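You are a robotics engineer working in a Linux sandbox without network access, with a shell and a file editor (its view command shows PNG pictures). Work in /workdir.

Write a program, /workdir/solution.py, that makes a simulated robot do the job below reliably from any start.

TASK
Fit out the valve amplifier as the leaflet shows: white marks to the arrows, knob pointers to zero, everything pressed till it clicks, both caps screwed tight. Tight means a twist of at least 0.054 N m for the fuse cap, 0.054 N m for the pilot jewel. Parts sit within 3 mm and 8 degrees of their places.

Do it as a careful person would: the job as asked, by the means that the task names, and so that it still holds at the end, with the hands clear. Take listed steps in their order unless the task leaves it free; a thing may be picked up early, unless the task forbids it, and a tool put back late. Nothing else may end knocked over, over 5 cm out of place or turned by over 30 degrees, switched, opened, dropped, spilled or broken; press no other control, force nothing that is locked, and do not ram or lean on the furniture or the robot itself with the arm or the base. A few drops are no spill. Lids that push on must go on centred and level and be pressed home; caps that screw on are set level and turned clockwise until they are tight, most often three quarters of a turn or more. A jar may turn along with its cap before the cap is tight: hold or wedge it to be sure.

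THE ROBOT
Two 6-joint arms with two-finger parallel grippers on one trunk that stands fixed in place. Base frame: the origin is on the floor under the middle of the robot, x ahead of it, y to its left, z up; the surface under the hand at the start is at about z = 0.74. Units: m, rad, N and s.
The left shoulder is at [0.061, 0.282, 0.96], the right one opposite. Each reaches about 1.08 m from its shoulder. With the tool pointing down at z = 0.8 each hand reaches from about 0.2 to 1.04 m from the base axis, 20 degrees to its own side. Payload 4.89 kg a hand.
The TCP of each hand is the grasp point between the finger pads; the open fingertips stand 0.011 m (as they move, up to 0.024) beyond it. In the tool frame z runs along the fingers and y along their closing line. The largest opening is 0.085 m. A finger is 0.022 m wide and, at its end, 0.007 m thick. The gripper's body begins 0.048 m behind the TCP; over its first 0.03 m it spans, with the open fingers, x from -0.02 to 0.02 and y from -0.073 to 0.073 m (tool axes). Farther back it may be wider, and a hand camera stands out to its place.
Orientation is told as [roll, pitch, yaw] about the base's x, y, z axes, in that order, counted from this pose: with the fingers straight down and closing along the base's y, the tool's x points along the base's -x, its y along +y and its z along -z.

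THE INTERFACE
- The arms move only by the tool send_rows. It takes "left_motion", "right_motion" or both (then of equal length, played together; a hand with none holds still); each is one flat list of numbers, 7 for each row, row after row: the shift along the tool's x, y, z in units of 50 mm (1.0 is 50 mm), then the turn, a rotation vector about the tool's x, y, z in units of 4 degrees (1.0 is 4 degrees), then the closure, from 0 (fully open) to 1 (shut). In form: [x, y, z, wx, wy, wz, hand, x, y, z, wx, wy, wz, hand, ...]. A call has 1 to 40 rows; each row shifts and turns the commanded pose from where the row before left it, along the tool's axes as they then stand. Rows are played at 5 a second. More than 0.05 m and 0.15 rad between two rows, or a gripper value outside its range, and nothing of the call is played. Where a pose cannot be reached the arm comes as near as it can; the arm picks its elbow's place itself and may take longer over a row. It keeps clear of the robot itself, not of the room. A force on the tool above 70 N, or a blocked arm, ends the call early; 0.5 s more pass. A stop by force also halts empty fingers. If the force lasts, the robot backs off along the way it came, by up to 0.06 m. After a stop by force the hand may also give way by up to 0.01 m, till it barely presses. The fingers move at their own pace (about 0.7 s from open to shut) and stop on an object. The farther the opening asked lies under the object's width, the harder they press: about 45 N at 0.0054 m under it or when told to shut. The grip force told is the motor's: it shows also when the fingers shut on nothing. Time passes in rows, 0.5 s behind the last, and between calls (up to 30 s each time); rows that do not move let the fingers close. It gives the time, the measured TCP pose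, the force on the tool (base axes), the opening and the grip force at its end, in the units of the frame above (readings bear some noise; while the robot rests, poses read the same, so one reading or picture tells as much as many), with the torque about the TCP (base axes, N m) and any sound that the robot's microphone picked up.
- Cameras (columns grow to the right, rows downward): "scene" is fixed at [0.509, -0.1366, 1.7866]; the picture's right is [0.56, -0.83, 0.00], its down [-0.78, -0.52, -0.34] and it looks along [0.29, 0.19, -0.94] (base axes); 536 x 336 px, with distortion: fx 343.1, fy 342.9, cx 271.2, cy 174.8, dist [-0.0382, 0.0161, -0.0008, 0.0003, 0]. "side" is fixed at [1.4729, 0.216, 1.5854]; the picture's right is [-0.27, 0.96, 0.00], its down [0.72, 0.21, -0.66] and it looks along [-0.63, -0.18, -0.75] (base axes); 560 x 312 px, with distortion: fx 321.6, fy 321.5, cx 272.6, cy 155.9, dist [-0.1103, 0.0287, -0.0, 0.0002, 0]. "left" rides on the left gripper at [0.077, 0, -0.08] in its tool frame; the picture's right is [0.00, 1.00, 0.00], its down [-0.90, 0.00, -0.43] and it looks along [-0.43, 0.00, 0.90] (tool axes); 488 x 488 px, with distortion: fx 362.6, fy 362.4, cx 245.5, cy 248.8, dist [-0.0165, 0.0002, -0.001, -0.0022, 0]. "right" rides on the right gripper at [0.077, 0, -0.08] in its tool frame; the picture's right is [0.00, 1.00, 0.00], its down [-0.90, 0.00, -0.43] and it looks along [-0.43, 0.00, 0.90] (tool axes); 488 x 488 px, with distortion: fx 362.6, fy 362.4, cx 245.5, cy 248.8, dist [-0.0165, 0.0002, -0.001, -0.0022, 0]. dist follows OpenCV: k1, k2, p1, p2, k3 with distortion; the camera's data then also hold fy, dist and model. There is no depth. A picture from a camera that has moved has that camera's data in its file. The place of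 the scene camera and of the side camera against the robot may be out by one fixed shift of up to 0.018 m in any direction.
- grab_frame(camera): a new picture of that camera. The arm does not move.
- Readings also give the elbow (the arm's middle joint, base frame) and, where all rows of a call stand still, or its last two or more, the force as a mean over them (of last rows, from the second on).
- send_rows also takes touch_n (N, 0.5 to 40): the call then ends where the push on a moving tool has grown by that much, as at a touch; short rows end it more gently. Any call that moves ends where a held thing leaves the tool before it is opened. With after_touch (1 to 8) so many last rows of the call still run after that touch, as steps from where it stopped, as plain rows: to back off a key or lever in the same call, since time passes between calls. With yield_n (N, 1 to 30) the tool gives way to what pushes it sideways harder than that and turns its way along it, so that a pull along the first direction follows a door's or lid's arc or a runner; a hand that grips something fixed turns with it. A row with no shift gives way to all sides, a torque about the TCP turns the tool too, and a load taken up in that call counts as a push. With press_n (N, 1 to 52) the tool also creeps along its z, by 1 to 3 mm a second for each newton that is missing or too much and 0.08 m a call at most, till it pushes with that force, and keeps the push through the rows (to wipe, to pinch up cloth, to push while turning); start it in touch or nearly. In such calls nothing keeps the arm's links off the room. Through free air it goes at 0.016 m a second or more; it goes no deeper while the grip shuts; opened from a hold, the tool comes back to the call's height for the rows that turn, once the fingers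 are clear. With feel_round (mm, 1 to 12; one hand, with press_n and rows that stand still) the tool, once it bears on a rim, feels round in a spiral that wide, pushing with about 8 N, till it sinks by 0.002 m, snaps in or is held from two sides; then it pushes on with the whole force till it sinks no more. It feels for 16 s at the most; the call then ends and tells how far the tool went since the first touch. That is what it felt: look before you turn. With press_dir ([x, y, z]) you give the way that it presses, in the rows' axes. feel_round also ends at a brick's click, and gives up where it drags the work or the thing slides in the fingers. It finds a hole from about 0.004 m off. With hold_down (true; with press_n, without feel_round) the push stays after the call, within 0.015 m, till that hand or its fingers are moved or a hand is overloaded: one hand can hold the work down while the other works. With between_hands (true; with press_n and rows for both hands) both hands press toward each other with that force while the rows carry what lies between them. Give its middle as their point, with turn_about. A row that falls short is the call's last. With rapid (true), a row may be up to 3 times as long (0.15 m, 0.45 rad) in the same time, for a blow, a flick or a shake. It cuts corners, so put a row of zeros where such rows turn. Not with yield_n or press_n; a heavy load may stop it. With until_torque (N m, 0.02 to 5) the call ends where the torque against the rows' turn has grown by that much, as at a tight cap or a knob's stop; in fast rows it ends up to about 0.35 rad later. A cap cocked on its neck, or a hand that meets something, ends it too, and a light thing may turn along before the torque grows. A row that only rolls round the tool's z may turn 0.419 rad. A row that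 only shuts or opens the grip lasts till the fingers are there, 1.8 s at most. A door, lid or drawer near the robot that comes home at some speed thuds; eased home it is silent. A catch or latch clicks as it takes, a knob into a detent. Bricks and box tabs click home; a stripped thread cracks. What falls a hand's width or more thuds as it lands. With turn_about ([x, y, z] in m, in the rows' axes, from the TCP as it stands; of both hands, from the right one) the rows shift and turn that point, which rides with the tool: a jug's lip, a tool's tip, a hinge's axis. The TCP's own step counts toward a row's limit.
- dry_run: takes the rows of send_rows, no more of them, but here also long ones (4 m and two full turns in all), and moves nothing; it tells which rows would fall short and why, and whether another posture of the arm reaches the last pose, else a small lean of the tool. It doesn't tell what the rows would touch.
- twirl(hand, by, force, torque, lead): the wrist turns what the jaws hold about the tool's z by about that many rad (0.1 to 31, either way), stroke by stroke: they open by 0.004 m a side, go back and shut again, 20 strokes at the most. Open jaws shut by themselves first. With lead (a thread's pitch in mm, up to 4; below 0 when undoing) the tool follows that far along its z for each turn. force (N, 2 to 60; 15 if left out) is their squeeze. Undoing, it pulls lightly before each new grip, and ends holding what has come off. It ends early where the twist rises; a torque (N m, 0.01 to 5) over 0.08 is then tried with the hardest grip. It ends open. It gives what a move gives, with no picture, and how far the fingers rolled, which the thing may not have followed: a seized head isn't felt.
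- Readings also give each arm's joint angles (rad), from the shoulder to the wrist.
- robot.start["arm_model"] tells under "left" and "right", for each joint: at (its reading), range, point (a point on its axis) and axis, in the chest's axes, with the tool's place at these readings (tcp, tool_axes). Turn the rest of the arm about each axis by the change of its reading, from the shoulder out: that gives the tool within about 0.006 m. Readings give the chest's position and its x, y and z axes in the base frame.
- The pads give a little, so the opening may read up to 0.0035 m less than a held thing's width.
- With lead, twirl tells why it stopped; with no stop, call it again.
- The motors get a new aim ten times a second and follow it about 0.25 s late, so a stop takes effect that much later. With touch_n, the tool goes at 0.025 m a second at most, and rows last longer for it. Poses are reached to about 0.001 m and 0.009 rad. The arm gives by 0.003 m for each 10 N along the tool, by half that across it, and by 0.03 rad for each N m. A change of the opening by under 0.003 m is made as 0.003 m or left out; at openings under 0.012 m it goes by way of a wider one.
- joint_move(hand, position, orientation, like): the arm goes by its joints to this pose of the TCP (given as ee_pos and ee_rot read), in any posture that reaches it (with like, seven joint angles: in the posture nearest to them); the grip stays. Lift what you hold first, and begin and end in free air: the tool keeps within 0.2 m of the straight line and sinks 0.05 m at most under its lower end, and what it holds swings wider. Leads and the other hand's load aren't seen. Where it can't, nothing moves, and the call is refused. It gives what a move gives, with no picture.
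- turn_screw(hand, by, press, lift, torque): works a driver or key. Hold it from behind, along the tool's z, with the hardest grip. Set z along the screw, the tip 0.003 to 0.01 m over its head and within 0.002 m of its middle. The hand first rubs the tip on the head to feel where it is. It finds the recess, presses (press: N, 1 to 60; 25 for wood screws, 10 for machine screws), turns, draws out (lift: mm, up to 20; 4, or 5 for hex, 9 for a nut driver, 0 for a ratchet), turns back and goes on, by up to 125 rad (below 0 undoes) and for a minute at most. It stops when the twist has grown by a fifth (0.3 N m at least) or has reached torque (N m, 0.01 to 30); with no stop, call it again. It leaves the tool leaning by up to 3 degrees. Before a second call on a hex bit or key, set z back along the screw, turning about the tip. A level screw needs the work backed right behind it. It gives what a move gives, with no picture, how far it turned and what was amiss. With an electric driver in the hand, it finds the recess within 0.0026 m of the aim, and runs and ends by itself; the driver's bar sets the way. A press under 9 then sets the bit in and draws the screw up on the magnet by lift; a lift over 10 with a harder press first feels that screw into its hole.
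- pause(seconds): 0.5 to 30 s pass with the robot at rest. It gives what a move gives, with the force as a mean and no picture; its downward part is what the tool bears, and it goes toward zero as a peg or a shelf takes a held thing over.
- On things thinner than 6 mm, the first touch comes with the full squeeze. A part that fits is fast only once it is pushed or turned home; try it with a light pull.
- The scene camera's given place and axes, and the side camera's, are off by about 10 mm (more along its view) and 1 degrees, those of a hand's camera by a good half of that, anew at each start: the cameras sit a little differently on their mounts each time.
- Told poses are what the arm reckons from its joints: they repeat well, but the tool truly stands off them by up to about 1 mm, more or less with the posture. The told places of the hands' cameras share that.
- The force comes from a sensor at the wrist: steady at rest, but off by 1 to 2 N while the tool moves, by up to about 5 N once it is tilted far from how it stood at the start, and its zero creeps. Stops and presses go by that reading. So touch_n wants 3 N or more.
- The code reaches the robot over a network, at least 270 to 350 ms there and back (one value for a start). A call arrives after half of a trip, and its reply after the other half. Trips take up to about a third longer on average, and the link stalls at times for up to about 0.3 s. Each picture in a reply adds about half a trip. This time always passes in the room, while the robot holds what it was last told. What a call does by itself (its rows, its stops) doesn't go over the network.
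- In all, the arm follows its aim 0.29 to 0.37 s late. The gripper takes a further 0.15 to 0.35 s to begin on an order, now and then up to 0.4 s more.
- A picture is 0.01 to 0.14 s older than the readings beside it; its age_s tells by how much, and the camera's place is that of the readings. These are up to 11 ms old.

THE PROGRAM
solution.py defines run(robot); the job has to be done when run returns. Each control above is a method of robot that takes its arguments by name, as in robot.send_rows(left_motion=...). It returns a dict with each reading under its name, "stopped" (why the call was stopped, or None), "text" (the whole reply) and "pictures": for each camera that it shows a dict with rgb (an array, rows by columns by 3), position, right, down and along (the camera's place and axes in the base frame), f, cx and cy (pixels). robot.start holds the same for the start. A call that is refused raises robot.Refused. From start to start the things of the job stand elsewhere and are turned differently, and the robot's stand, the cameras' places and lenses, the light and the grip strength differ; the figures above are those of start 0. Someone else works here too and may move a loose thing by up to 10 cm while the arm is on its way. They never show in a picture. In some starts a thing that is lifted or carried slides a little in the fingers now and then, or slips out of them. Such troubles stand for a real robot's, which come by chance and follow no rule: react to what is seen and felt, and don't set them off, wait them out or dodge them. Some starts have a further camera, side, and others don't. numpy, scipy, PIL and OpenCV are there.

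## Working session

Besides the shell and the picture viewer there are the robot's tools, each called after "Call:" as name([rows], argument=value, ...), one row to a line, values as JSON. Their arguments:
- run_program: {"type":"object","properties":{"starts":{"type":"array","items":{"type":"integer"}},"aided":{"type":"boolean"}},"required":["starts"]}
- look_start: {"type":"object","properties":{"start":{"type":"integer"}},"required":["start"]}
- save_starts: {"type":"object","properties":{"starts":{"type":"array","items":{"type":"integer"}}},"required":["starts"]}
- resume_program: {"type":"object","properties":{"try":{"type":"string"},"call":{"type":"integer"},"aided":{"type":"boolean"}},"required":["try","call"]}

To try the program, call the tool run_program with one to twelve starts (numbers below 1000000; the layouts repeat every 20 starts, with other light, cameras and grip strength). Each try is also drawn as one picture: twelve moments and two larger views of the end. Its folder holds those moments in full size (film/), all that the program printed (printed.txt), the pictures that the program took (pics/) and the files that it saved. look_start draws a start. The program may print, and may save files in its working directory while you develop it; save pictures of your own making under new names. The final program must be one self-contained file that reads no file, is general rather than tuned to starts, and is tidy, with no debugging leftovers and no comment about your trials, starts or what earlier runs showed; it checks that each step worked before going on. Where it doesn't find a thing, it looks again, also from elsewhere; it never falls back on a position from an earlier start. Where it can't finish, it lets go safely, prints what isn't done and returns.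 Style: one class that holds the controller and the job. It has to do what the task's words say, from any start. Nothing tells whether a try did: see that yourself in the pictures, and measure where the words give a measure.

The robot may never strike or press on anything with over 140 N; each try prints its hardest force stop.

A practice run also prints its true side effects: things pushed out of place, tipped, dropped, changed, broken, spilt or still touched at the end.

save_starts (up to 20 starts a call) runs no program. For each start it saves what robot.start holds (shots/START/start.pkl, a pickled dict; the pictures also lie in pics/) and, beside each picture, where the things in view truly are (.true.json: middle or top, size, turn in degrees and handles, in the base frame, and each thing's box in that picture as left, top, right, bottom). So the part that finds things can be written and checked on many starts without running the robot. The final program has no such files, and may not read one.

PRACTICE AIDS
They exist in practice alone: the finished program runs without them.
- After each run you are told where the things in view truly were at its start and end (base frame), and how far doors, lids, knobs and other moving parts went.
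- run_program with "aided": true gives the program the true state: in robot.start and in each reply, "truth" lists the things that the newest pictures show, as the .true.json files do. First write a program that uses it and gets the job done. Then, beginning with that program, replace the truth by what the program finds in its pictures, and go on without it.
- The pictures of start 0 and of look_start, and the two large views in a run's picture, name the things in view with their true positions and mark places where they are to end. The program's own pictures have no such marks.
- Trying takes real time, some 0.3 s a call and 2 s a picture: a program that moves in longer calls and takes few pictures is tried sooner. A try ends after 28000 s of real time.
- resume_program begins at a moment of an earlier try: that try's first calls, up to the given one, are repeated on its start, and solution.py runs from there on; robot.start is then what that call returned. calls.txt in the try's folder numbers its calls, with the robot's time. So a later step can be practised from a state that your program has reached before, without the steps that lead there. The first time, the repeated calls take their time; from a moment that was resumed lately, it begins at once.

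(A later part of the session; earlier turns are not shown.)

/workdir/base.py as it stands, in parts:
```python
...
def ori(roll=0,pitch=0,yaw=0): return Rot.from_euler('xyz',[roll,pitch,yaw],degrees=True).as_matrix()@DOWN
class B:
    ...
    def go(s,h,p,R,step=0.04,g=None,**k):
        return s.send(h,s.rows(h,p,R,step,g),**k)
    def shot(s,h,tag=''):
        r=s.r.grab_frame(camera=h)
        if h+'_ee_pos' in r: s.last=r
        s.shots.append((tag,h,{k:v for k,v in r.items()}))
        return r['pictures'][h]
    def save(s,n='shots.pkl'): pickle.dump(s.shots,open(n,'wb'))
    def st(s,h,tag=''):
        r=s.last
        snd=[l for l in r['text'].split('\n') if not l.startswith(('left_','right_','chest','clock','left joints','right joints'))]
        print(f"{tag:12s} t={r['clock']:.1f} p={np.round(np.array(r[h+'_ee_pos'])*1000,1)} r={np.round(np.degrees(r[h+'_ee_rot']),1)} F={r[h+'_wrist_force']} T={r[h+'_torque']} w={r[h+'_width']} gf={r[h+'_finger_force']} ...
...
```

View /workdir/v/a.png

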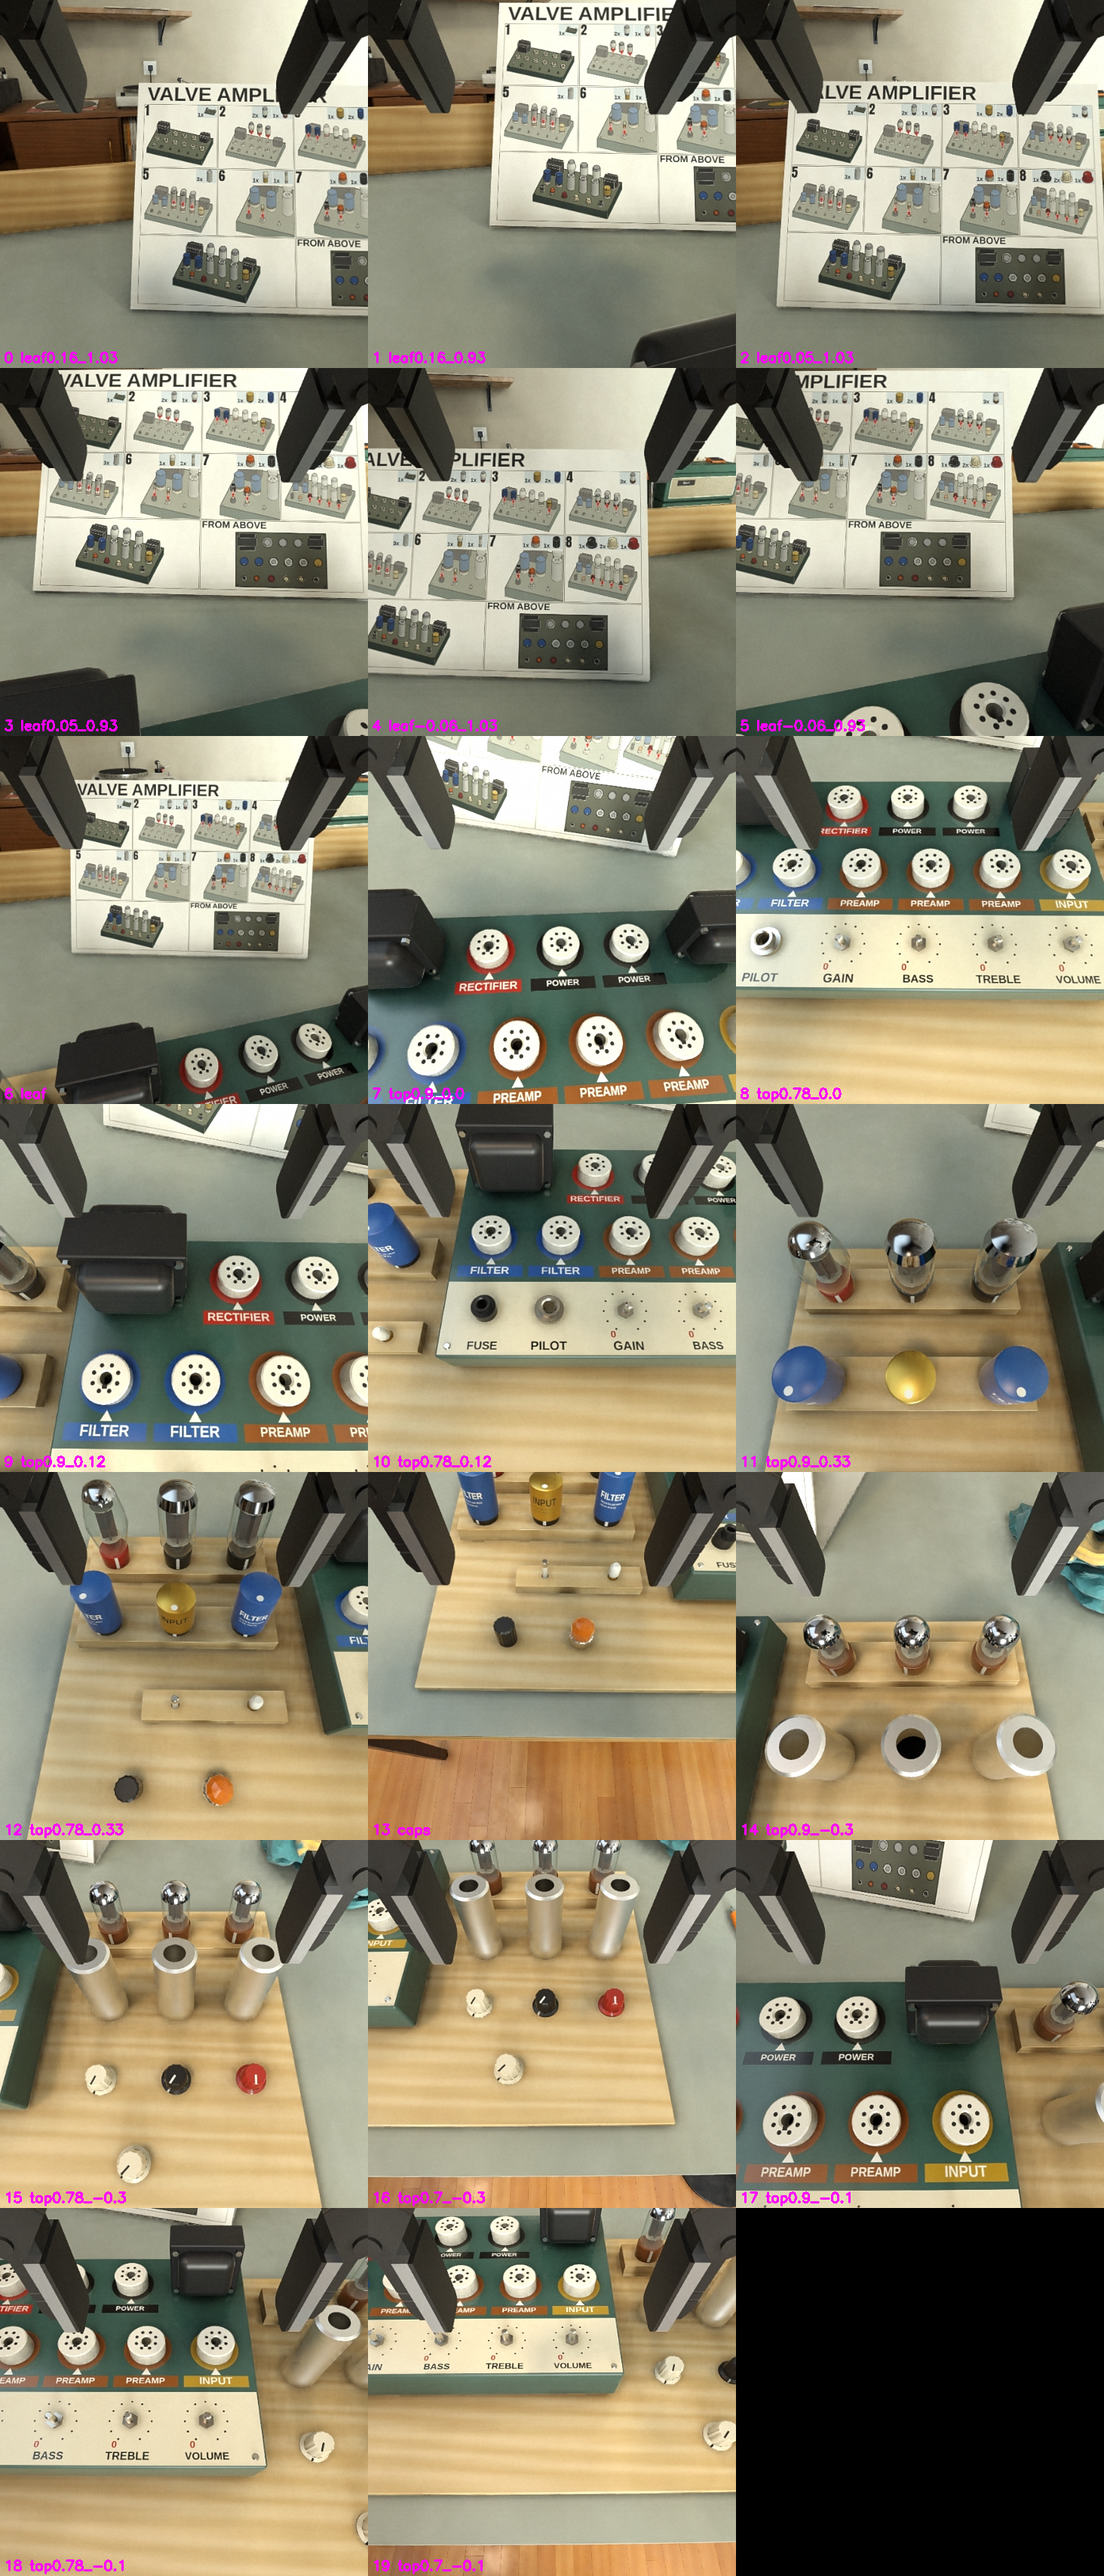

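View /workdir/v/scene_a.png

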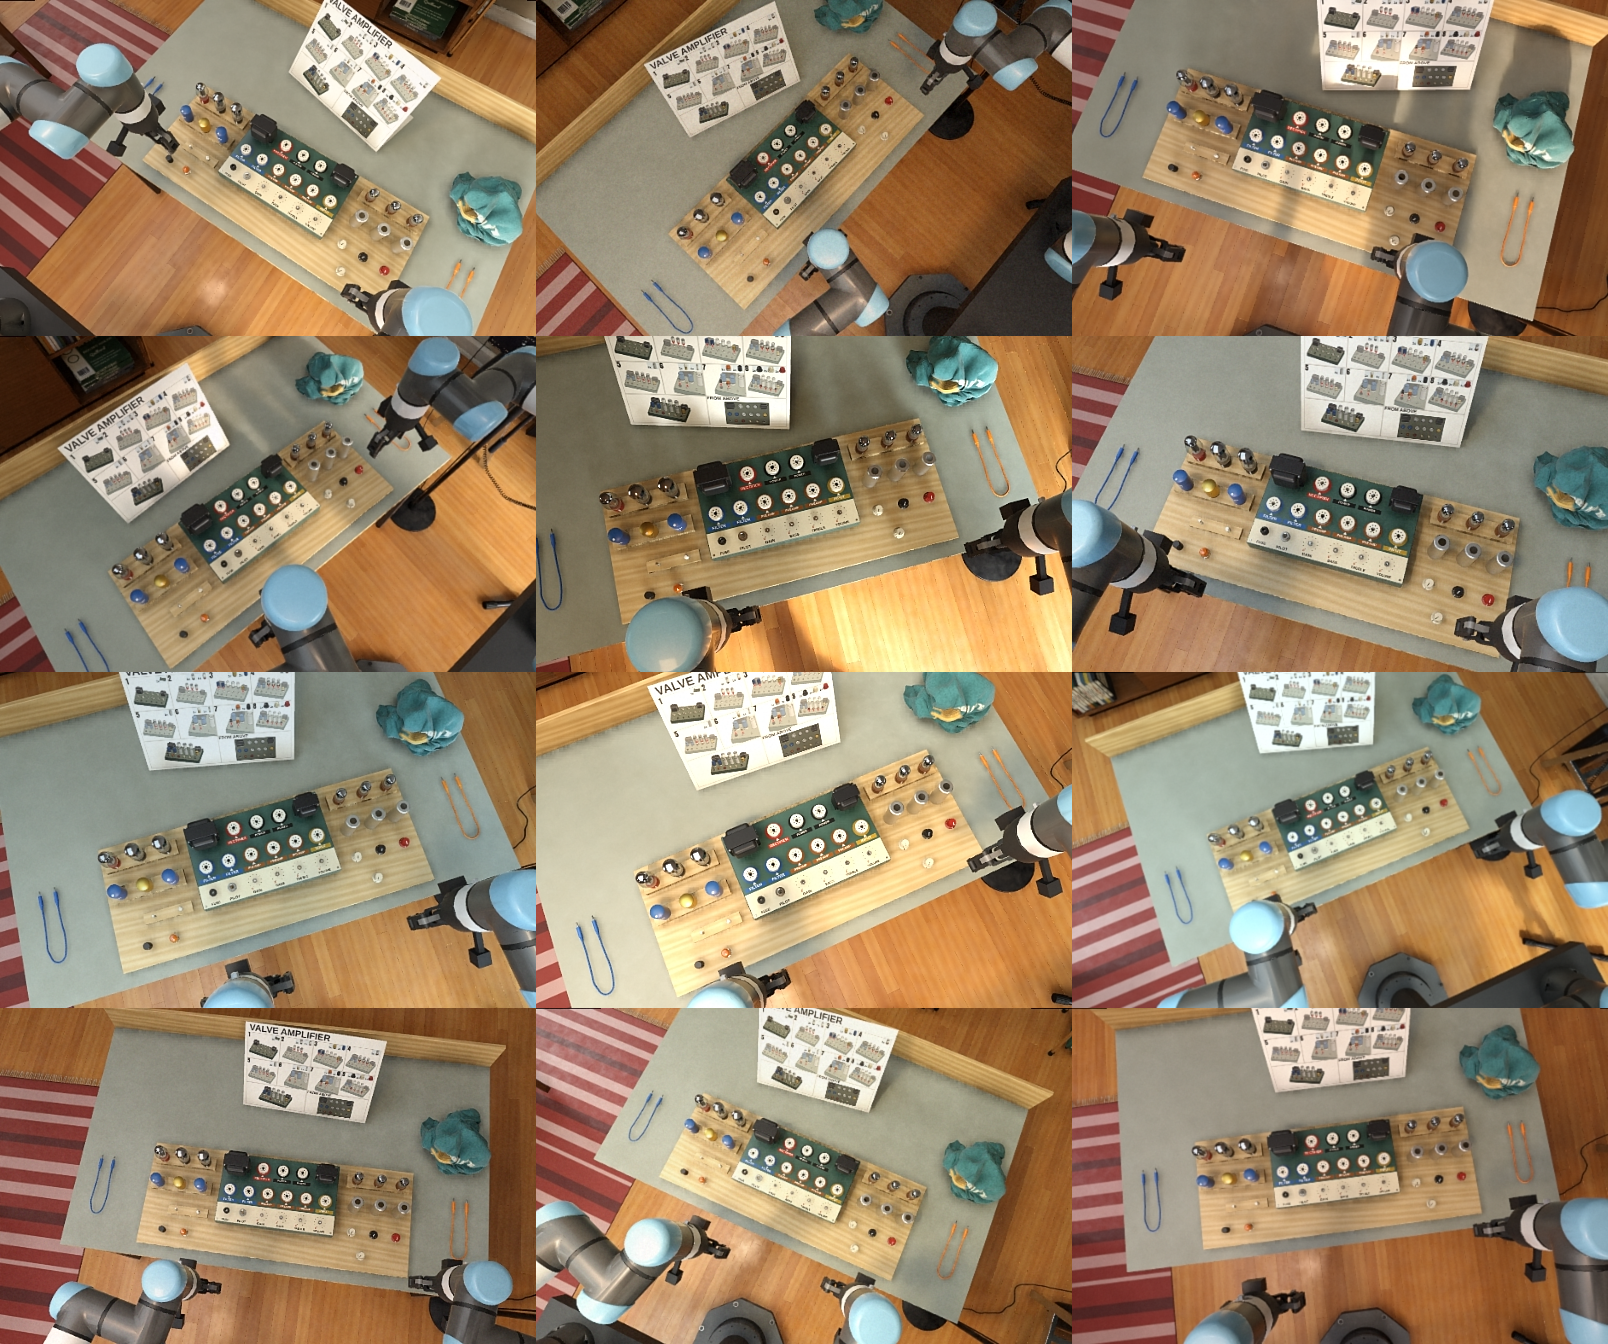

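```bash
cd /workdir && cat > x6.py <<'EOF'
def run(robot):
    b=B(robot)
    def view(h,tag,target,dist,roll,pitch,yaw):
        R=ori(roll,pitch,yaw)
        al=R@np.array([-0.431,0,0.902]); cam=np.array(target)-al*dist
        p=cam-R@np.array([0.077,0,-0.08])
        at(h,tag,p,R)
    def at(h,tag,p,R):
        b.go(h,p,R,0.048); b.st(h,tag)
        b.shot(h,tag); b.shots[-1][2]['state']={k:v for k,v in b.last.items() if k not in('pictures','truth')}
    for h,sg in (('left',1),('right',-1)):
        b.go(h,[0.7,0.33*sg,1.05],ori())
    b.shots.append(('scene','scene',robot.grab_frame(camera='scene')))
    for h,sg in (('left',1),('right',-1)):
        c=np.array([0.815,0.02+0.03*sg,0.80])
        at(h,'high',c+[-0.05,0,0.22],ori())
        for y in (0,100*sg,0,-100*sg):
            at(h,f'cal{y}',c+[0,0,0.12],ori(0,0,y))
        b.go(h,c+[0,0,0.12],ori())
        view(h,'calp',c,0.22,0,-30,0)
        view(h,'calr',c,0.22,25,0,0)
        view(h,'calr',c,0.22,-25,0,0)
        y0=0.02+0.315*sg
        b.go(h,[0.76,y0,0.97],ori())
        for x,dy,yaw in ((0.72,0,0),(0.80,0.03,-30),(0.80,-0.03,30),(0.86,0,0)):
            at(h,'survey',[x,y0+dy,0.97],ori(0,0,yaw))
        b.go(h,[0.7,0.33*sg,1.0],ori())
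    b.save()
EOF
cat base.py x6.py > solution.py
```

```text
(no output)
```

Call:
run_program(starts=[1,2,3,4,5,6,7,8,9,10,11,12], aided=true)

```text
start 1: the program ran to its end; ended at 89 s after 57 calls; force stops 0; side effects: none; picture: runs/010_start1/film.png
truly, at the start (base frame, m): mains fuse middle [0.758, 0.335, 0.765], turned -90.0 degrees; rectifier valve middle [0.925, 0.405, 0.802], turned -75.0 degrees; power valve middle [0.925, 0.265, 0.802], turned -75.0 degrees; power valve middle [0.925, 0.335, 0.802], turned -89.0 degrees; can capacitor middle [0.84, 0.265, 0.787], turned -101.0 degrees; can capacitor middle [0.84, 0.405, 0.787], turned -112.0 degrees; input transformer middle [0.84, 0.335, 0.78], turned -96.0 degrees; preamp valve middle [0.925, -0.225, 0.791], turned -95.0 degrees; preamp valve middle [0.925, -0.295, 0.791], turned -113.0 degrees; preamp valve middle [0.925, -0.365, 0.791], turned -113.0 degrees; valve shield middle [0.84, -0.225, 0.791], turned -90.0 degrees; valve shield middle [0.84, -0.295, 0.791], turned -90.0 degrees; valve shield middle [0.84, -0.365, 0.791], turned -90.0 degrees; pilot bulb middle [0.758, 0.265, 0.763], turned -90.0 degrees; fuse cap middle [0.69, 0.37, 0.762], turned -90.0 degrees; pilot jewel middle [0.69, 0.3, 0.764], turned -90.0 degrees
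truly, at the end (base frame, m): mains fuse middle [0.758, 0.335, 0.765], turned -90.0 degrees; rectifier valve middle [0.925, 0.405, 0.802], turned -75.0 degrees; power valve middle [0.925, 0.265, 0.802], turned -75.0 degrees; power valve middle [0.925, 0.335, 0.802], turned -89.0 degrees; can capacitor middle [0.84, 0.265, 0.787], turned -101.0 degrees; can capacitor middle [0.84, 0.405, 0.787], turned -112.0 degrees; input transformer middle [0.84, 0.335, 0.78], turned -96.0 degrees; preamp valve middle [0.925, -0.225, 0.791], turned -95.0 degrees; preamp valve middle [0.925, -0.295, 0.791], turned -113.0 degrees; preamp valve middle [0.925, -0.365, 0.791], turned -113.0 degrees; valve shield middle [0.84, -0.225, 0.791], turned -90.0 degrees; valve shield middle [0.84, -0.295, 0.791], turned -90.0 degrees; valve shield middle [0.84, -0.365, 0.791], turned -90.0 degrees; pilot bulb middle [0.758, 0.265, 0.763], turned -90.0 degrees; fuse cap middle [0.69, 0.37, 0.762], turned -90.0 degrees; pilot jewel middle [0.69, 0.3, 0.764], turned -90.0 degrees

calp         t=27.5 p=[740.4  49.9 894.3] r=[  0.  -30.    0.1] F=[-0.2, 0.9, -1.8] T=[-0.12, -0.16, -0.02] w=0.0852 gf=0.1 []
calr         t=30.1 p=[797.1  -0.1 906.9] r=[24.9 -0.1  0.1] F=[-2.0, -2.6, 0.8] T=[0.28, -0.23, -0.12] w=0.0852 gf=0.1 []
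calr         t=32.9 p=[796.6  99.8 907.9] r=[-24.9  -0.1   0. ] F=[1.5, 0.9, -0.1] T=[-0.11, 0.16, -0.07] w=0.0852 gf=0.0 []
survey       t=36.8 p=[719.7 335.2 970.3] r=[-0.2 -0.2  0.2] F=[0.0, -0.9, 0.4] T=[0.14, 0.0, 0.01] w=0.0852 gf=0.1 []
survey       t=39.1 p=[799.8 365.1 970.1] r=[  0.1   0.1 -29.8] F=[-0.7, -0.7, 0.2] T=[0.09, -0.11, 0.03] w=0.0852 gf=0.0 []
survey       t=42.0 p=[800.  305.  970.5] r=[ 0.2  0.  30. ] F=[-0.1, -0.3, 0.7] T=[0.04, 0.0, 0.01] w=0.0852 gf=0.1 []
survey       t=44.2 p=[860.  335.1 970.9] r=[ 0.   0.1 -0.1] F=[-0.4, -0.9, 0.3] T=[0.12, -0.06, 0.02] w=0.0852 gf=0.2 []
high         t=48.9 p=[ 765.2   -9.4 1020.2] r=[-0.2  0.   0. ] F=[-0.8, 0.0, 0.2] T=[0.02, -0.11, -0.01] w=0.0852 gf=0.1 []
cal0         t=50.9 p=[815.9 -10.2 920.5] r=[0.  0.1 0. ] F=[-0.1, 0.5, 0.3] T=[-0.05, -0.04, 0.0] w=0.0852 gf=0.0 []
cal-100      t=54.8 p=[815.7 -10.4 919.9] r=[  -0.1    0.  -100.1] F=[-0.3, 0.1, 0.7] T=[-0.02, -0.03, 0.0] w=0.0852 gf=0.1 []
cal0         t=58.8 p=[815.7 -10.3 919.9] r=[ 0.  -0.1 -0.1] F=[-0.4, 0.0, 0.1] T=[0.01, -0.04, -0.01] w=0.0852 gf=0.0 []
cal100       t=62.9 p=[815.7 -10.4 920.1] r=[  0.1  -0.1 100.1] F=[-0.4, 0.1, 0.3] T=[-0.02, -0.05, 0.0] w=0.0852 gf=0.0 []
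calp         t=68.6 p=[740.6 -10.1 893.9] r=[  0.  -29.9   0.2] F=[-0.4, 1.2, 2.1] T=[-0.16, 0.11, -0.12] w=0.0852 gf=0.1 []
calr         t=71.0 p=[797.6 -59.7 907.7] r=[24.9 -0.4 -0.2] F=[-0.2, -1.7, 0.5] T=[0.21, -0.09, -0.02] w=0.0852 gf=0.1 []
calr         t=73.9 p=[797.2  26.8 907.9] r=[-18.1  -0.2   0. ] F=[0.0, 1.8, 0.6] T=[-0.23, 0.03, -0.02] w=0.0852 gf=0.0 ['right hand out of reach, approached as far as the arm can: row 7 (row 7: joint 3 at its end (1 is at the shoulder); short by 0.014 m and 0.122 rad)']
survey       t=78.6 p=[ 720.1 -295.1  970.6] r=[-0.2  0.   0.1] F=[0.1, -0.3, -0.2] T=[0.04, 0.03, -0.02] w=0.0852 gf=0.0 []
survey       t=80.7 p=[ 800.2 -265.1  970.5] r=[ -0.2   0.2 -29.9] F=[-0.6, -0.2, 0.2] T=[0.03, -0.1, 0.0] w=0.0852 gf=0.1 []
survey       t=83.7 p=[ 800.1 -325.1  970.5] r=[ 0.1  0.1 30.1] F=[-0.7, 0.7, 0.2] T=[-0.09, -0.09, 0.01] w=0.0852 gf=0.1 []
survey       t=85.9 p=[ 859.5 -295.3  970.4] r=[-0.5  0.1  0.2] F=[0.0, 0.2, 0.1] T=[-0.03, -0.02, -0.01] w=0.0852 gf=0.0 []

start 2: the program ran to its end; ended at 90 s after 57 calls; force stops 0; side effects: none; picture: runs/010_start2/film.png
truly, at the start (base frame, m): mains fuse middle [0.758, 0.335, 0.765], turned -90.0 degrees; rectifier valve middle [0.925, 0.405, 0.802], turned -75.0 degrees; power valve middle [0.925, 0.265, 0.802], turned -75.0 degrees; power valve middle [0.925, 0.335, 0.802], turned -89.0 degrees; can capacitor middle [0.84, 0.265, 0.787], turned -101.0 degrees; can capacitor middle [0.84, 0.405, 0.787], turned -112.0 degrees; input transformer middle [0.84, 0.335, 0.78], turned -96.0 degrees; preamp valve middle [0.925, -0.225, 0.791], turned -95.0 degrees; preamp valve middle [0.925, -0.295, 0.791], turned -113.0 degrees; preamp valve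 middle [0.925, -0.365, 0.791], turned -113.0 degrees; valve shield middle [0.84, -0.225, 0.791], turned -90.0 degrees; valve shield middle [0.84, -0.295, 0.791], turned -90.0 degrees; valve shield middle [0.84, -0.365, 0.791], turned -90.0 degrees; pilot bulb middle [0.758, 0.265, 0.763], turned -90.0 degrees; fuse cap middle [0.69, 0.37, 0.762], turned -90.0 degrees; pilot jewel middle [0.69, 0.3, 0.764], turned -90.0 degrees
truly, at the end (base frame, m): mains fuse middle [0.758, 0.335, 0.765], turned -90.0 degrees; rectifier valve middle [0.925, 0.405, 0.802], turned -75.0 degrees; power valve middle [0.925, 0.265, 0.802], turned -75.0 degrees; power valve middle [0.925, 0.335, 0.802], turned -89.0 degrees; can capacitor middle [0.84, 0.265, 0.787], turned -101.0 degrees; can capacitor middle [0.84, 0.405, 0.787], turned -112.0 degrees; input transformer middle [0.84, 0.335, 0.78], turned -96.0 degrees; preamp valve middle [0.925, -0.225, 0.791], turned -95.0 degrees; preamp valve middle [0.925, -0.295, 0.791], turned -113.0 degrees; preamp valve middle [0.925, -0.365, 0.791], turned -113.0 degrees; valve shield middle [0.84, -0.225, 0.791], turned -90.0 degrees; valve shield middle [0.84, -0.295, 0.791], turned -90.0 degrees; valve shield middle [0.84, -0.365, 0.791], turned -90.0 degrees; pilot bulb middle [0.758, 0.265, 0.763], turned -90.0 degrees; fuse cap middle [0.69, 0.37, 0.762], turned -90.0 degrees; pilot jewel middle [0.69, 0.3, 0.764], turned -90.0 degrees
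1 gf=0.0 []
calp         t=27.5 p=[739.9  50.3 894.7] r=[ -0.2 -30.2   0. ] F=[0.1, -0.7, 0.7] T=[0.1, 0.03, 0.02] w=0.0851 gf=0.0 []
calr         t=30.4 p=[796.8   0.5 907.9] r=[24.8 -0.3 -0.1] F=[-0.4, 0.0, -0.6] T=[-0.01, -0.08, -0.05] w=0.0851 gf=0.0 []
calr         t=33.1 p=[797.1 100.4 908.1] r=[-25.   -0.2  -0.1] F=[-0.1, -0.2, 0.8] T=[0.1, -0.01, 0.01] w=0.0851 gf=0.1 []
survey       t=37.9 p=[719.9 335.2 969.5] r=[-0.1  0.1  0. ] F=[-0.1, -0.1, 0.5] T=[0.01, -0.03, 0.0] w=0.0851 gf=0.1 []
survey       t=41.0 p=[799.4 364.9 970.8] r=[  0.    0.2 -29.9] F=[-0.3, -0.5, 0.6] T=[0.06, -0.05, 0.0] w=0.0851 gf=0.1 []
survey       t=44.0 p=[800.4 305.3 970.6] r=[ 0.   0.2 30.1] F=[-0.4, -0.2, -0.1] T=[0.03, -0.05, -0.01] w=0.0851 gf=0.1 []
survey       t=46.1 p=[859.8 335.3 970.2] r=[-0.1  0.2 -0.1] F=[-0.8, 0.0, 0.5] T=[0.0, -0.13, 0.0] w=0.0851 gf=0.0 []
high         t=50.8 p=[ 764.4   -8.8 1020.1] r=[-0.2  0.  -0.1] F=[-0.4, 0.1, -0.1] T=[-0.01, -0.04, 0.01] w=0.0851 gf=0.0 []
cal0         t=52.7 p=[815.4  -9.6 920.5] r=[ 0.   0.1 -0.1] F=[-0.1, 0.2, 0.6] T=[-0.05, -0.01, 0.01] w=0.0851 gf=0.1 []
cal-100      t=56.6 p=[815.2  -9.7 920.3] r=[  -0.2   -0.1 -100.1] F=[-0.4, 0.1, 0.4] T=[-0.03, -0.05, 0.02] w=0.0851 gf=0.0 []
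cal0         t=60.6 p=[815.2  -9.6 920.3] r=[0.  0.  0.1] F=[-0.3, 0.0, -0.1] T=[0.0, -0.03, 0.0] w=0.0851 gf=0.0 []
cal100       t=64.6 p=[815.2  -9.6 920.3] r=[ 0.1 -0.1 99.9] F=[-0.3, 0.5, -0.1] T=[-0.08, -0.03, 0.0] w=0.0851 gf=0.1 []
calp         t=70.5 p=[740.1  -9.5 894.1] r=[  0.  -29.9   0.1] F=[-0.4, -1.0, -1.9] T=[0.06, -0.17, 0.17] w=0.0851 gf=0.0 []
calr         t=72.9 p=[797.3 -60.2 907.7] r=[24.8  0.  -0.1] F=[-0.3, -0.7, -1.3] T=[0.08, -0.06, -0.01] w=0.0851 gf=0.0 []
calr         t=75.8 p=[796.6  27.5 907.5] r=[-18.3  -0.2   0.1] F=[-0.4, -0.4, -0.2] T=[0.07, -0.05, 0.02] w=0.0851 gf=0.0 ['right hand out of reach, approached as far as the arm can: row 7 (row 7: joint 3 at its end (1 is at the shoulder); short by 0.014 m and 0.122 rad)']
survey       t=80.1 p=[ 719.7 -295.9  969.5] r=[0.1 0.  0.1] F=[0.1, -0.2, 0.1] T=[0.0, 0.01, 0.0] w=0.0851 gf=0.1 []
survey       t=82.4 p=[ 799.6 -265.1  969.4] r=[ -0.1   0.3 -30.1] F=[0.0, 0.5, 0.1] T=[-0.08, 0.03, 0.0] w=0.0851 gf=0.0 []
survey       t=85.3 p=[ 799.4 -325.5  970. ] r=[ 0.2  0.2 29.9] F=[0.3, 1.0, 0.2] T=[-0.16, 0.05, 0.02] w=0.0851 gf=0.1 []
survey       t=87.6 p=[ 859.8 -295.4  969.3] r=[ 0.1  0.2 -0.2] F=[0.0, -0.1, -0.1] T=[0.0, -0.01, 0.01] w=0.0851 gf=0.1 []

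start 3: the program ran to its end; ended at 88 s after 57 calls; force stops 0; side effects: none; picture: runs/010_start3/film.png
truly, at the start (base frame, m): mains fuse middle [0.758, 0.335, 0.765], turned -90.0 degrees; rectifier valve middle [0.925, 0.405, 0.802], turned -75.0 degrees; power valve middle [0.925, 0.265, 0.802], turned -75.0 degrees; power valve middle [0.925, 0.335, 0.802], turned -89.0 degrees; can capacitor middle [0.84, 0.265, 0.787], turned -101.0 degrees; can capacitor middle [0.84, 0.405, 0.787], turned -112.0 degrees; input transformer middle [0.84, 0.335, 0.78], turned -96.0 degrees; preamp valve middle [0.925, -0.225, 0.791], turned -95.0 degrees; preamp valve middle [0.925, -0.295, 0.791], turned -113.0 degrees; preamp valve middle [0.925, -0.365, 0.791], turned -113.0 degrees; valve shield middle [0.84, -0.225, 0.791], turned -90.0 degrees; valve shield middle [0.84, -0.295, 0.791], turned -90.0 degrees; valve shield middle [0.84, -0.365, 0.791], turned -90.0 degrees; pilot bulb middle [0.758, 0.265, 0.763], turned -90.0 degrees; fuse cap middle [0.69, 0.37, 0.762], turned -90.0 degrees; pilot jewel middle [0.69, 0.3, 0.764], turned -90.0 degrees
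truly, at the end (base frame, m): mains fuse middle [0.758, 0.335, 0.765], turned -90.0 degrees; rectifier valve middle [0.925, 0.405, 0.802], turned -75.0 degrees; power valve middle [0.925, 0.265, 0.802], turned -75.0 degrees; power valve middle [0.925, 0.335, 0.802], turned -89.0 degrees; can capacitor middle [0.84, 0.265, 0.787], turned -101.0 degrees; can capacitor middle [0.84, 0.405, 0.787], turned -112.0 degrees; input transformer middle [0.84, 0.335, 0.78], turned -96.0 degrees; preamp valve middle [0.925, -0.225, 0.791], turned -95.0 degrees; preamp valve middle [0.925, -0.295, 0.791], turned -113.0 degrees; preamp valve middle [0.925, -0.365, 0.791], turned -113.0 degrees; valve shield middle [0.84, -0.225, 0.791], turned -90.0 degrees; valve shield middle [0.84, -0.295, 0.791], turned -90.0 degrees; valve shield middle [0.84, -0.365, 0.791], turned -90.0 degrees; pilot bulb middle [0.758, 0.265, 0.763], turned -90.0 degrees; fuse cap middle [0.69, 0.37, 0.762], turned -90.0 degrees; pilot jewel middle [0.69, 0.3, 0.764], turned -90.0 degrees
.01] w=0.0851 gf=0.0 []
calp         t=26.1 p=[739.7  50.5 893.7] r=[ -0.2 -30.1   0.2] F=[0.2, -0.5, -0.3] T=[0.09, -0.03, -0.01] w=0.0851 gf=0.1 []
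calr         t=29.1 p=[797.3   0.3 907.4] r=[24.9  0.  -0.1] F=[0.5, -0.2, 0.5] T=[0.03, 0.12, 0.01] w=0.0851 gf=0.0 []
calr         t=31.9 p=[796.6 100.6 907.4] r=[-25.    0.    0.1] F=[0.3, -0.6, -0.6] T=[0.04, -0.02, -0.03] w=0.0851 gf=0.1 []
survey       t=36.0 p=[719.6 335.4 970.4] r=[ 0.  -0.1  0.2] F=[0.6, -0.2, 0.0] T=[0.06, 0.09, -0.03] w=0.0851 gf=0.0 []
survey       t=38.2 p=[800.  365.1 970.4] r=[ -0.1   0.2 -29.6] F=[0.1, 0.0, 0.0] T=[0.01, 0.01, -0.01] w=0.0851 gf=0.1 []
survey       t=41.2 p=[799.6 305.6 970.7] r=[-0.1  0.  29.9] F=[0.1, 0.3, -0.5] T=[-0.06, 0.02, -0.01] w=0.0851 gf=0.0 []
survey       t=43.4 p=[860.  335.6 970.1] r=[0.  0.  0.1] F=[0.1, -0.1, -0.3] T=[0.04, 0.03, 0.0] w=0.0851 gf=0.1 []
high         t=48.2 p=[ 764.8   -9.2 1019.8] r=[-0.2  0.  -0.1] F=[0.5, -0.3, 0.3] T=[0.06, 0.05, 0.01] w=0.0851 gf=0.0 []
cal0         t=50.2 p=[814.8 -10.4 919.8] r=[ 0.   0.1 -0.1] F=[0.2, 0.3, 0.6] T=[-0.06, -0.02, 0.01] w=0.0851 gf=0.1 []
cal-100      t=54.2 p=[815.   -9.9 920. ] r=[ -0.1   0.  -99.8] F=[-0.2, -0.5, 0.2] T=[0.05, -0.06, 0.04] w=0.0851 gf=0.1 []
cal0         t=58.2 p=[815.3  -9.8 920. ] r=[0. 0. 0.] F=[0.2, -0.2, 0.5] T=[0.01, 0.02, 0.02] w=0.0851 gf=0.1 []
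cal100       t=62.3 p=[815.3  -9.9 919.8] r=[ 0.1 -0.1 99.9] F=[0.0, -0.4, 0.1] T=[0.05, -0.01, 0.01] w=0.0851 gf=0.0 []
calp         t=68.1 p=[740.3  -9.9 893.7] r=[  0.2 -29.8  -0.2] F=[-0.1, -1.8, -1.3] T=[0.21, -0.14, 0.16] w=0.0851 gf=0.0 []
calr         t=70.5 p=[796.9 -59.9 907.6] r=[24.9  0.   0. ] F=[1.5, -0.7, 0.5] T=[0.03, 0.19, 0.06] w=0.0851 gf=0.0 []
calr         t=73.6 p=[795.7  27.  907.2] r=[-18.6  -0.2   0. ] F=[-1.0, -0.4, 0.0] T=[0.04, -0.13, 0.1] w=0.0851 gf=0.0 ['right hand out of reach, approached as far as the arm can: row 7 (row 7: joint 3 at its end (1 is at the shoulder); short by 0.013 m and 0.105 rad)']
survey       t=78.3 p=[ 721.1 -295.6  970.1] r=[ 0.1 -0.1  0.2] F=[0.6, 0.0, 0.0] T=[0.01, 0.09, 0.03] w=0.0851 gf=0.1 []
survey       t=80.5 p=[ 801.  -264.5  970.5] r=[ -0.2   0.3 -29.7] F=[-0.3, -0.3, 0.5] T=[0.04, -0.05, 0.03] w=0.0851 gf=0.1 []
survey       t=83.5 p=[ 801.1 -324.6  969.8] r=[ 0.1  0.2 30.2] F=[0.0, -0.1, 0.1] T=[0.0, -0.01, 0.01] w=0.0851 gf=0.0 []
survey       t=85.7 p=[ 860.8 -294.8  969.7] r=[-0.1  0.4 -0.1] F=[-0.3, -0.4, 0.1] T=[0.04, -0.06, 0.01] w=0.0851 gf=0.0 []

start 4: the program ran to its end; ended at 97 s after 57 calls; force stops 0; side effects: none; picture: runs/010_start4/film.png
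truly, at the start (base frame, m): mains fuse middle [0.758, 0.335, 0.765], turned -90.0 degrees; rectifier valve middle [0.925, 0.405, 0.802], turned -75.0 degrees; power valve middle [0.925, 0.265, 0.802], turned -75.0 degrees; power valve middle [0.925, 0.335, 0.802], turned -89.0 degrees; can capacitor middle [0.84, 0.265, 0.787], turned -101.0 degrees; can capacitor middle [0.84, 0.405, 0.787], turned -112.0 degrees; input transformer middle [0.84, 0.335, 0.78], turned -96.0 degrees; preamp valve middle [0.925, -0.225, 0.791], turned -95.0 degrees; preamp valve middle [0.925, -0.295, 0.791], turned -113.0 degrees; preamp valve middle [0.925, -0.365, 0.791], turned -113.0 degrees; valve shield middle [0.84, -0.225, 0.791], turned -90.0 degrees; valve shield middle [0.84, -0.295, 0.791], turned -90.0 degrees; valve shield middle [0.84, -0.365, 0.791], turned -90.0 degrees; pilot bulb middle [0.758, 0.265, 0.763], turned -90.0 degrees; fuse cap middle [0.69, 0.37, 0.762], turned -90.0 degrees; pilot jewel middle [0.69, 0.3, 0.764], turned -90.0 degrees
truly, at the end (base frame, m): mains fuse middle [0.758, 0.335, 0.765], turned -90.0 degrees; rectifier valve middle [0.925, 0.405, 0.802], turned -75.0 degrees; power valve middle [0.925, 0.265, 0.802], turned -75.0 degrees; power valve middle [0.925, 0.335, 0.802], turned -89.0 degrees; can capacitor middle [0.84, 0.265, 0.787], turned -101.0 degrees; can capacitor middle [0.84, 0.405, 0.787], turned -112.0 degrees; input transformer middle [0.84, 0.335, 0.78], turned -96.0 degrees; preamp valve middle [0.925, -0.225, 0.791], turned -95.0 degrees; preamp valve middle [0.925, -0.295, 0.791], turned -113.0 degrees; preamp valve middle [0.925, -0.365, 0.791], turned -113.0 degrees; valve shield middle [0.84, -0.225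, 0.791], turned -90.0 degrees; valve shield middle [0.84, -0.295, 0.791], turned -90.0 degrees; valve shield middle [0.84, -0.365, 0.791], turned -90.0 degrees; pilot bulb middle [0.758, 0.265, 0.763], turned -90.0 degrees; fuse cap middle [0.69, 0.37, 0.762], turned -90.0 degrees; pilot jewel middle [0.69, 0.3, 0.764], turned -90.0 degrees
51 gf=0.1 []
calp         t=29.8 p=[740.   50.1 894.4] r=[ -0.4 -30.1  -0.1] F=[-0.6, 1.4, -2.2] T=[-0.17, -0.18, -0.09] w=0.0851 gf=0.1 []
calr         t=32.5 p=[797.4  -0.3 907.6] r=[24.8 -0.1  0. ] F=[2.4, -0.5, -0.6] T=[0.08, 0.34, 0.19] w=0.0851 gf=0.1 []
calr         t=35.5 p=[797.  100.4 907.9] r=[-24.8   0.1  -0.2] F=[-2.4, 1.2, 0.0] T=[-0.14, -0.32, 0.1] w=0.0851 gf=0.1 []
survey       t=39.6 p=[720.  335.5 969.1] r=[ 0.  -0.1 -0.1] F=[0.7, -0.2, -0.4] T=[0.03, 0.12, 0.0] w=0.0851 gf=0.1 []
survey       t=42.0 p=[800.3 365.  969.5] r=[ -0.1   0.  -30. ] F=[0.5, -0.3, -0.4] T=[0.03, 0.06, 0.01] w=0.0851 gf=0.1 []
survey       t=45.1 p=[800.3 305.6 970. ] r=[ 0.   0.1 30. ] F=[0.5, 0.2, -0.2] T=[-0.03, 0.08, 0.0] w=0.0851 gf=0.1 []
survey       t=47.5 p=[860.1 335.5 970.5] r=[-0.1  0.2 -0.3] F=[-0.1, -0.3, -0.7] T=[0.03, -0.01, 0.0] w=0.0851 gf=0.1 []
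high         t=52.5 p=[ 763.5   -9.9 1019.3] r=[-0.2  0.  -0.1] F=[-0.5, 0.2, 0.2] T=[-0.02, -0.08, -0.03] w=0.0851 gf=0.0 []
cal0         t=55.5 p=[814.5  -9.1 920.4] r=[ 0.  -0.1 -0.1] F=[-0.5, -0.5, 0.5] T=[0.08, -0.09, 0.0] w=0.0851 gf=0.1 []
cal-100      t=59.6 p=[814.4  -9.1 920.4] r=[ -0.1  -0.1 -99.9] F=[-0.1, -0.3, 0.2] T=[0.06, -0.02, -0.03] w=0.0851 gf=0.1 []
cal0         t=63.8 p=[814.4  -9.  920.5] r=[ 0.  -0.1  0.1] F=[-0.5, 0.0, 0.0] T=[0.0, -0.05, 0.01] w=0.0851 gf=0.1 []
cal100       t=67.9 p=[814.4  -9.  920.4] r=[  0.1  -0.1 100. ] F=[0.0, 0.3, 0.4] T=[-0.04, 0.01, -0.01] w=0.0851 gf=0.2 []
calp         t=73.8 p=[739.4  -9.5 894.7] r=[  0.  -30.    0.1] F=[0.7, 0.0, -1.3] T=[0.02, -0.01, 0.04] w=0.0851 gf=0.1 []
calr         t=76.5 p=[796.5 -59.9 907.9] r=[25.   0.1  0. ] F=[-0.6, -1.3, 0.6] T=[0.16, -0.04, -0.03] w=0.0851 gf=0.0 []
calr         t=79.6 p=[795.7  27.3 907.3] r=[-18.6  -0.1   0.1] F=[0.4, 0.8, -0.3] T=[-0.12, 0.04, -0.03] w=0.0851 gf=0.1 ['right hand out of reach, approached as far as the arm can: row 7 (row 7: joint 3 at its end (1 is at the shoulder); short by 0.013 m and 0.105 rad)']
survey       t=85.2 p=[ 721.1 -294.8  969.1] r=[ 0.2 -0.1  0. ] F=[0.4, 0.0, 0.2] T=[0.0, 0.06, -0.02] w=0.0851 gf=0.0 []
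survey       t=88.4 p=[ 800.2 -265.4  970.1] r=[  0.   0. -30.] F=[-0.6, -0.1, 0.3] T=[0.02, -0.09, -0.03] w=0.0851 gf=0.0 []
survey       t=91.6 p=[ 800.6 -324.9  970.6] r=[ 0.2 -0.1 30. ] F=[0.3, -0.2, 0.3] T=[0.04, 0.05, 0.0] w=0.0851 gf=0.0 []
survey       t=93.9 p=[ 859.9 -295.4  970.1] r=[0.1 0.2 0.2] F=[-0.3, 0.0, 0.0] T=[0.0, -0.06, -0.02] w=0.0851 gf=0.0 []

start 5: the program ran to its end; ended at 96 s after 57 calls; force stops 0; side effects: none; picture: runs/010_start5/film.png
truly, at the start (base frame, m): mains fuse middle [0.758, 0.335, 0.765], turned -90.0 degrees; rectifier valve middle [0.925, 0.405, 0.802], turned -75.0 degrees; power valve middle [0.925, 0.265, 0.802], turned -75.0 degrees; power valve middle [0.925, 0.335, 0.802], turned -89.0 degrees; can capacitor middle [0.84, 0.265, 0.787], turned -101.0 degrees; can capacitor middle [0.84, 0.405, 0.787], turned -112.0 degrees; input transformer middle [0.84, 0.335, 0.78], turned -96.0 degrees; preamp valve middle [0.925, -0.225, 0.791], turned -95.0 degrees; preamp valve middle [0.925, -0.295, 0.791], turned -113.0 degrees; preamp valve middle [0.925, -0.365, 0.791], turned -113.0 degrees; valve shield middle [0.84, -0.225, 0.791], turned -90.0 degrees; valve shield middle [0.84, -0.295, 0.791], turned -90.0 degrees; valve shield middle [0.84, -0.365, 0.791], turned -90.0 degrees; pilot bulb middle [0.758, 0.265, 0.763], turned -90.0 degrees; fuse cap middle [0.69, 0.37, 0.762], turned -90.0 degrees; pilot jewel middle [0.69, 0.3, 0.764], turned -90.0 degrees
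truly, at the end (base frame, m): mains fuse middle [0.758, 0.335, 0.765], turned -90.0 degrees; rectifier valve middle [0.925, 0.405, 0.802], turned -75.0 degrees; power valve middle [0.925, 0.265, 0.802], turned -75.0 degrees; power valve middle [0.925, 0.335, 0.802], turned -89.0 degrees; can capacitor middle [0.84, 0.265, 0.787], turned -101.0 degrees; can capacitor middle [0.84, 0.405, 0.787], turned -112.0 degrees; input transformer middle [0.84, 0.335, 0.78], turned -96.0 degrees; preamp valve middle [0.925, -0.225, 0.791], turned -95.0 degrees; preamp valve middle [0.925, -0.295, 0.791], turned -113.0 degrees; preamp valve middle [0.925, -0.365, 0.791], turned -113.0 degrees; valve shield middle [0.84, -0.225, 0.791], turned -90.0 degrees; valve shield middle [0.84, -0.295, 0.791], turned -90.0 degrees; valve shield middle [0.84, -0.365, 0.791], turned -90.0 degrees; pilot bulb middle [0.758, 0.265, 0.763], turned -90.0 degrees; fuse cap middle [0.69, 0.37, 0.762], turned -90.0 degrees; pilot jewel middle [0.69, 0.3, 0.764], turned -90.0 degrees
[]
calp         t=26.9 p=[740.7  50.4 894. ] r=[  0.1 -30.1  -0.3] F=[0.2, 1.1, -0.3] T=[-0.15, 0.01, -0.05] w=0.0853 gf=0.1 []
calr         t=29.9 p=[797.2   0.4 907.5] r=[25.  -0.1  0. ] F=[-1.4, 0.1, -0.3] T=[-0.01, -0.16, -0.07] w=0.0853 gf=0.1 []
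calr         t=32.9 p=[797.1 101.  907.3] r=[-25.    0.1   0.1] F=[0.7, 0.4, 1.5] T=[0.06, 0.1, -0.04] w=0.0853 gf=0.1 []
survey       t=37.2 p=[719.7 335.9 970.3] r=[-0.1  0.   0.1] F=[0.2, -0.3, 0.4] T=[0.04, 0.05, 0.0] w=0.0853 gf=0.1 []
survey       t=39.6 p=[799.7 365.9 970.2] r=[  0.1   0.  -30.1] F=[0.1, -0.2, -0.3] T=[0.03, 0.01, 0.01] w=0.0853 gf=0.0 []
survey       t=42.8 p=[800.1 305.8 970.3] r=[ 0.  -0.1 29.9] F=[-0.1, 0.5, -0.3] T=[-0.07, -0.01, -0.01] w=0.0853 gf=0.1 []
survey       t=45.1 p=[859.9 336.3 970.7] r=[-0.1  0.1  0.1] F=[-0.6, -0.1, 0.1] T=[0.02, -0.07, -0.02] w=0.0853 gf=0.1 []
high         t=51.1 p=[ 764.9  -10.7 1019.5] r=[-0.1  0.   0. ] F=[-0.6, 0.4, 0.1] T=[-0.05, -0.08, -0.01] w=0.0853 gf=0.0 []
cal0         t=54.2 p=[815.1  -9.4 920.3] r=[-0.1 -0.1  0.1] F=[0.4, -0.2, 0.3] T=[0.04, 0.07, 0.01] w=0.0853 gf=0.0 []
cal-100      t=58.3 p=[815.1  -9.4 920.3] r=[  -0.1   -0.1 -100. ] F=[-0.4, 0.2, 0.0] T=[-0.03, -0.05, 0.0] w=0.0853 gf=0.1 []
cal0         t=62.5 p=[815.1  -9.4 920.3] r=[-0.1 -0.1  0. ] F=[0.1, 0.1, 0.1] T=[-0.01, 0.01, 0.0] w=0.0853 gf=0.1 []
cal100       t=66.7 p=[815.1  -9.4 920.3] r=[  0.1   0.  100. ] F=[0.3, 0.1, 0.0] T=[-0.02, 0.05, -0.01] w=0.0853 gf=0.1 []
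calp         t=72.8 p=[740.1  -9.7 894.1] r=[  0.1 -30.2   0.1] F=[0.1, 0.2, 0.1] T=[-0.04, 0.04, -0.02] w=0.0853 gf=0.0 []
calr         t=75.3 p=[797.1 -59.6 907.6] r=[24.9 -0.2  0. ] F=[-0.9, -0.3, 0.0] T=[0.06, -0.09, -0.08] w=0.0853 gf=0.0 []
calr         t=78.5 p=[796.4  27.9 907.1] r=[-18.5  -0.2  -0.1] F=[-0.2, -0.5, -0.3] T=[0.04, -0.01, 0.02] w=0.0853 gf=0.1 ['right hand out of reach, approached as far as the arm can: row 7 (row 7: joint 3 at its end (1 is at the shoulder); short by 0.013 m and 0.105 rad)']
survey       t=83.2 p=[ 721.3 -296.3  970.9] r=[ 0.  -0.1  0.3] F=[0.1, 0.3, 0.6] T=[-0.04, 0.04, 0.0] w=0.0853 gf=0.1 []
survey       t=86.5 p=[ 800.5 -265.8  971.5] r=[  0.1  -0.2 -29.9] F=[-0.3, 0.3, 0.1] T=[-0.03, -0.04, 0.0] w=0.0853 gf=0.1 []
survey       t=90.6 p=[ 801.1 -325.6  970.9] r=[-0.1 -0.2 30. ] F=[0.4, 0.0, 0.1] T=[-0.01, 0.08, -0.01] w=0.0853 gf=0.1 []
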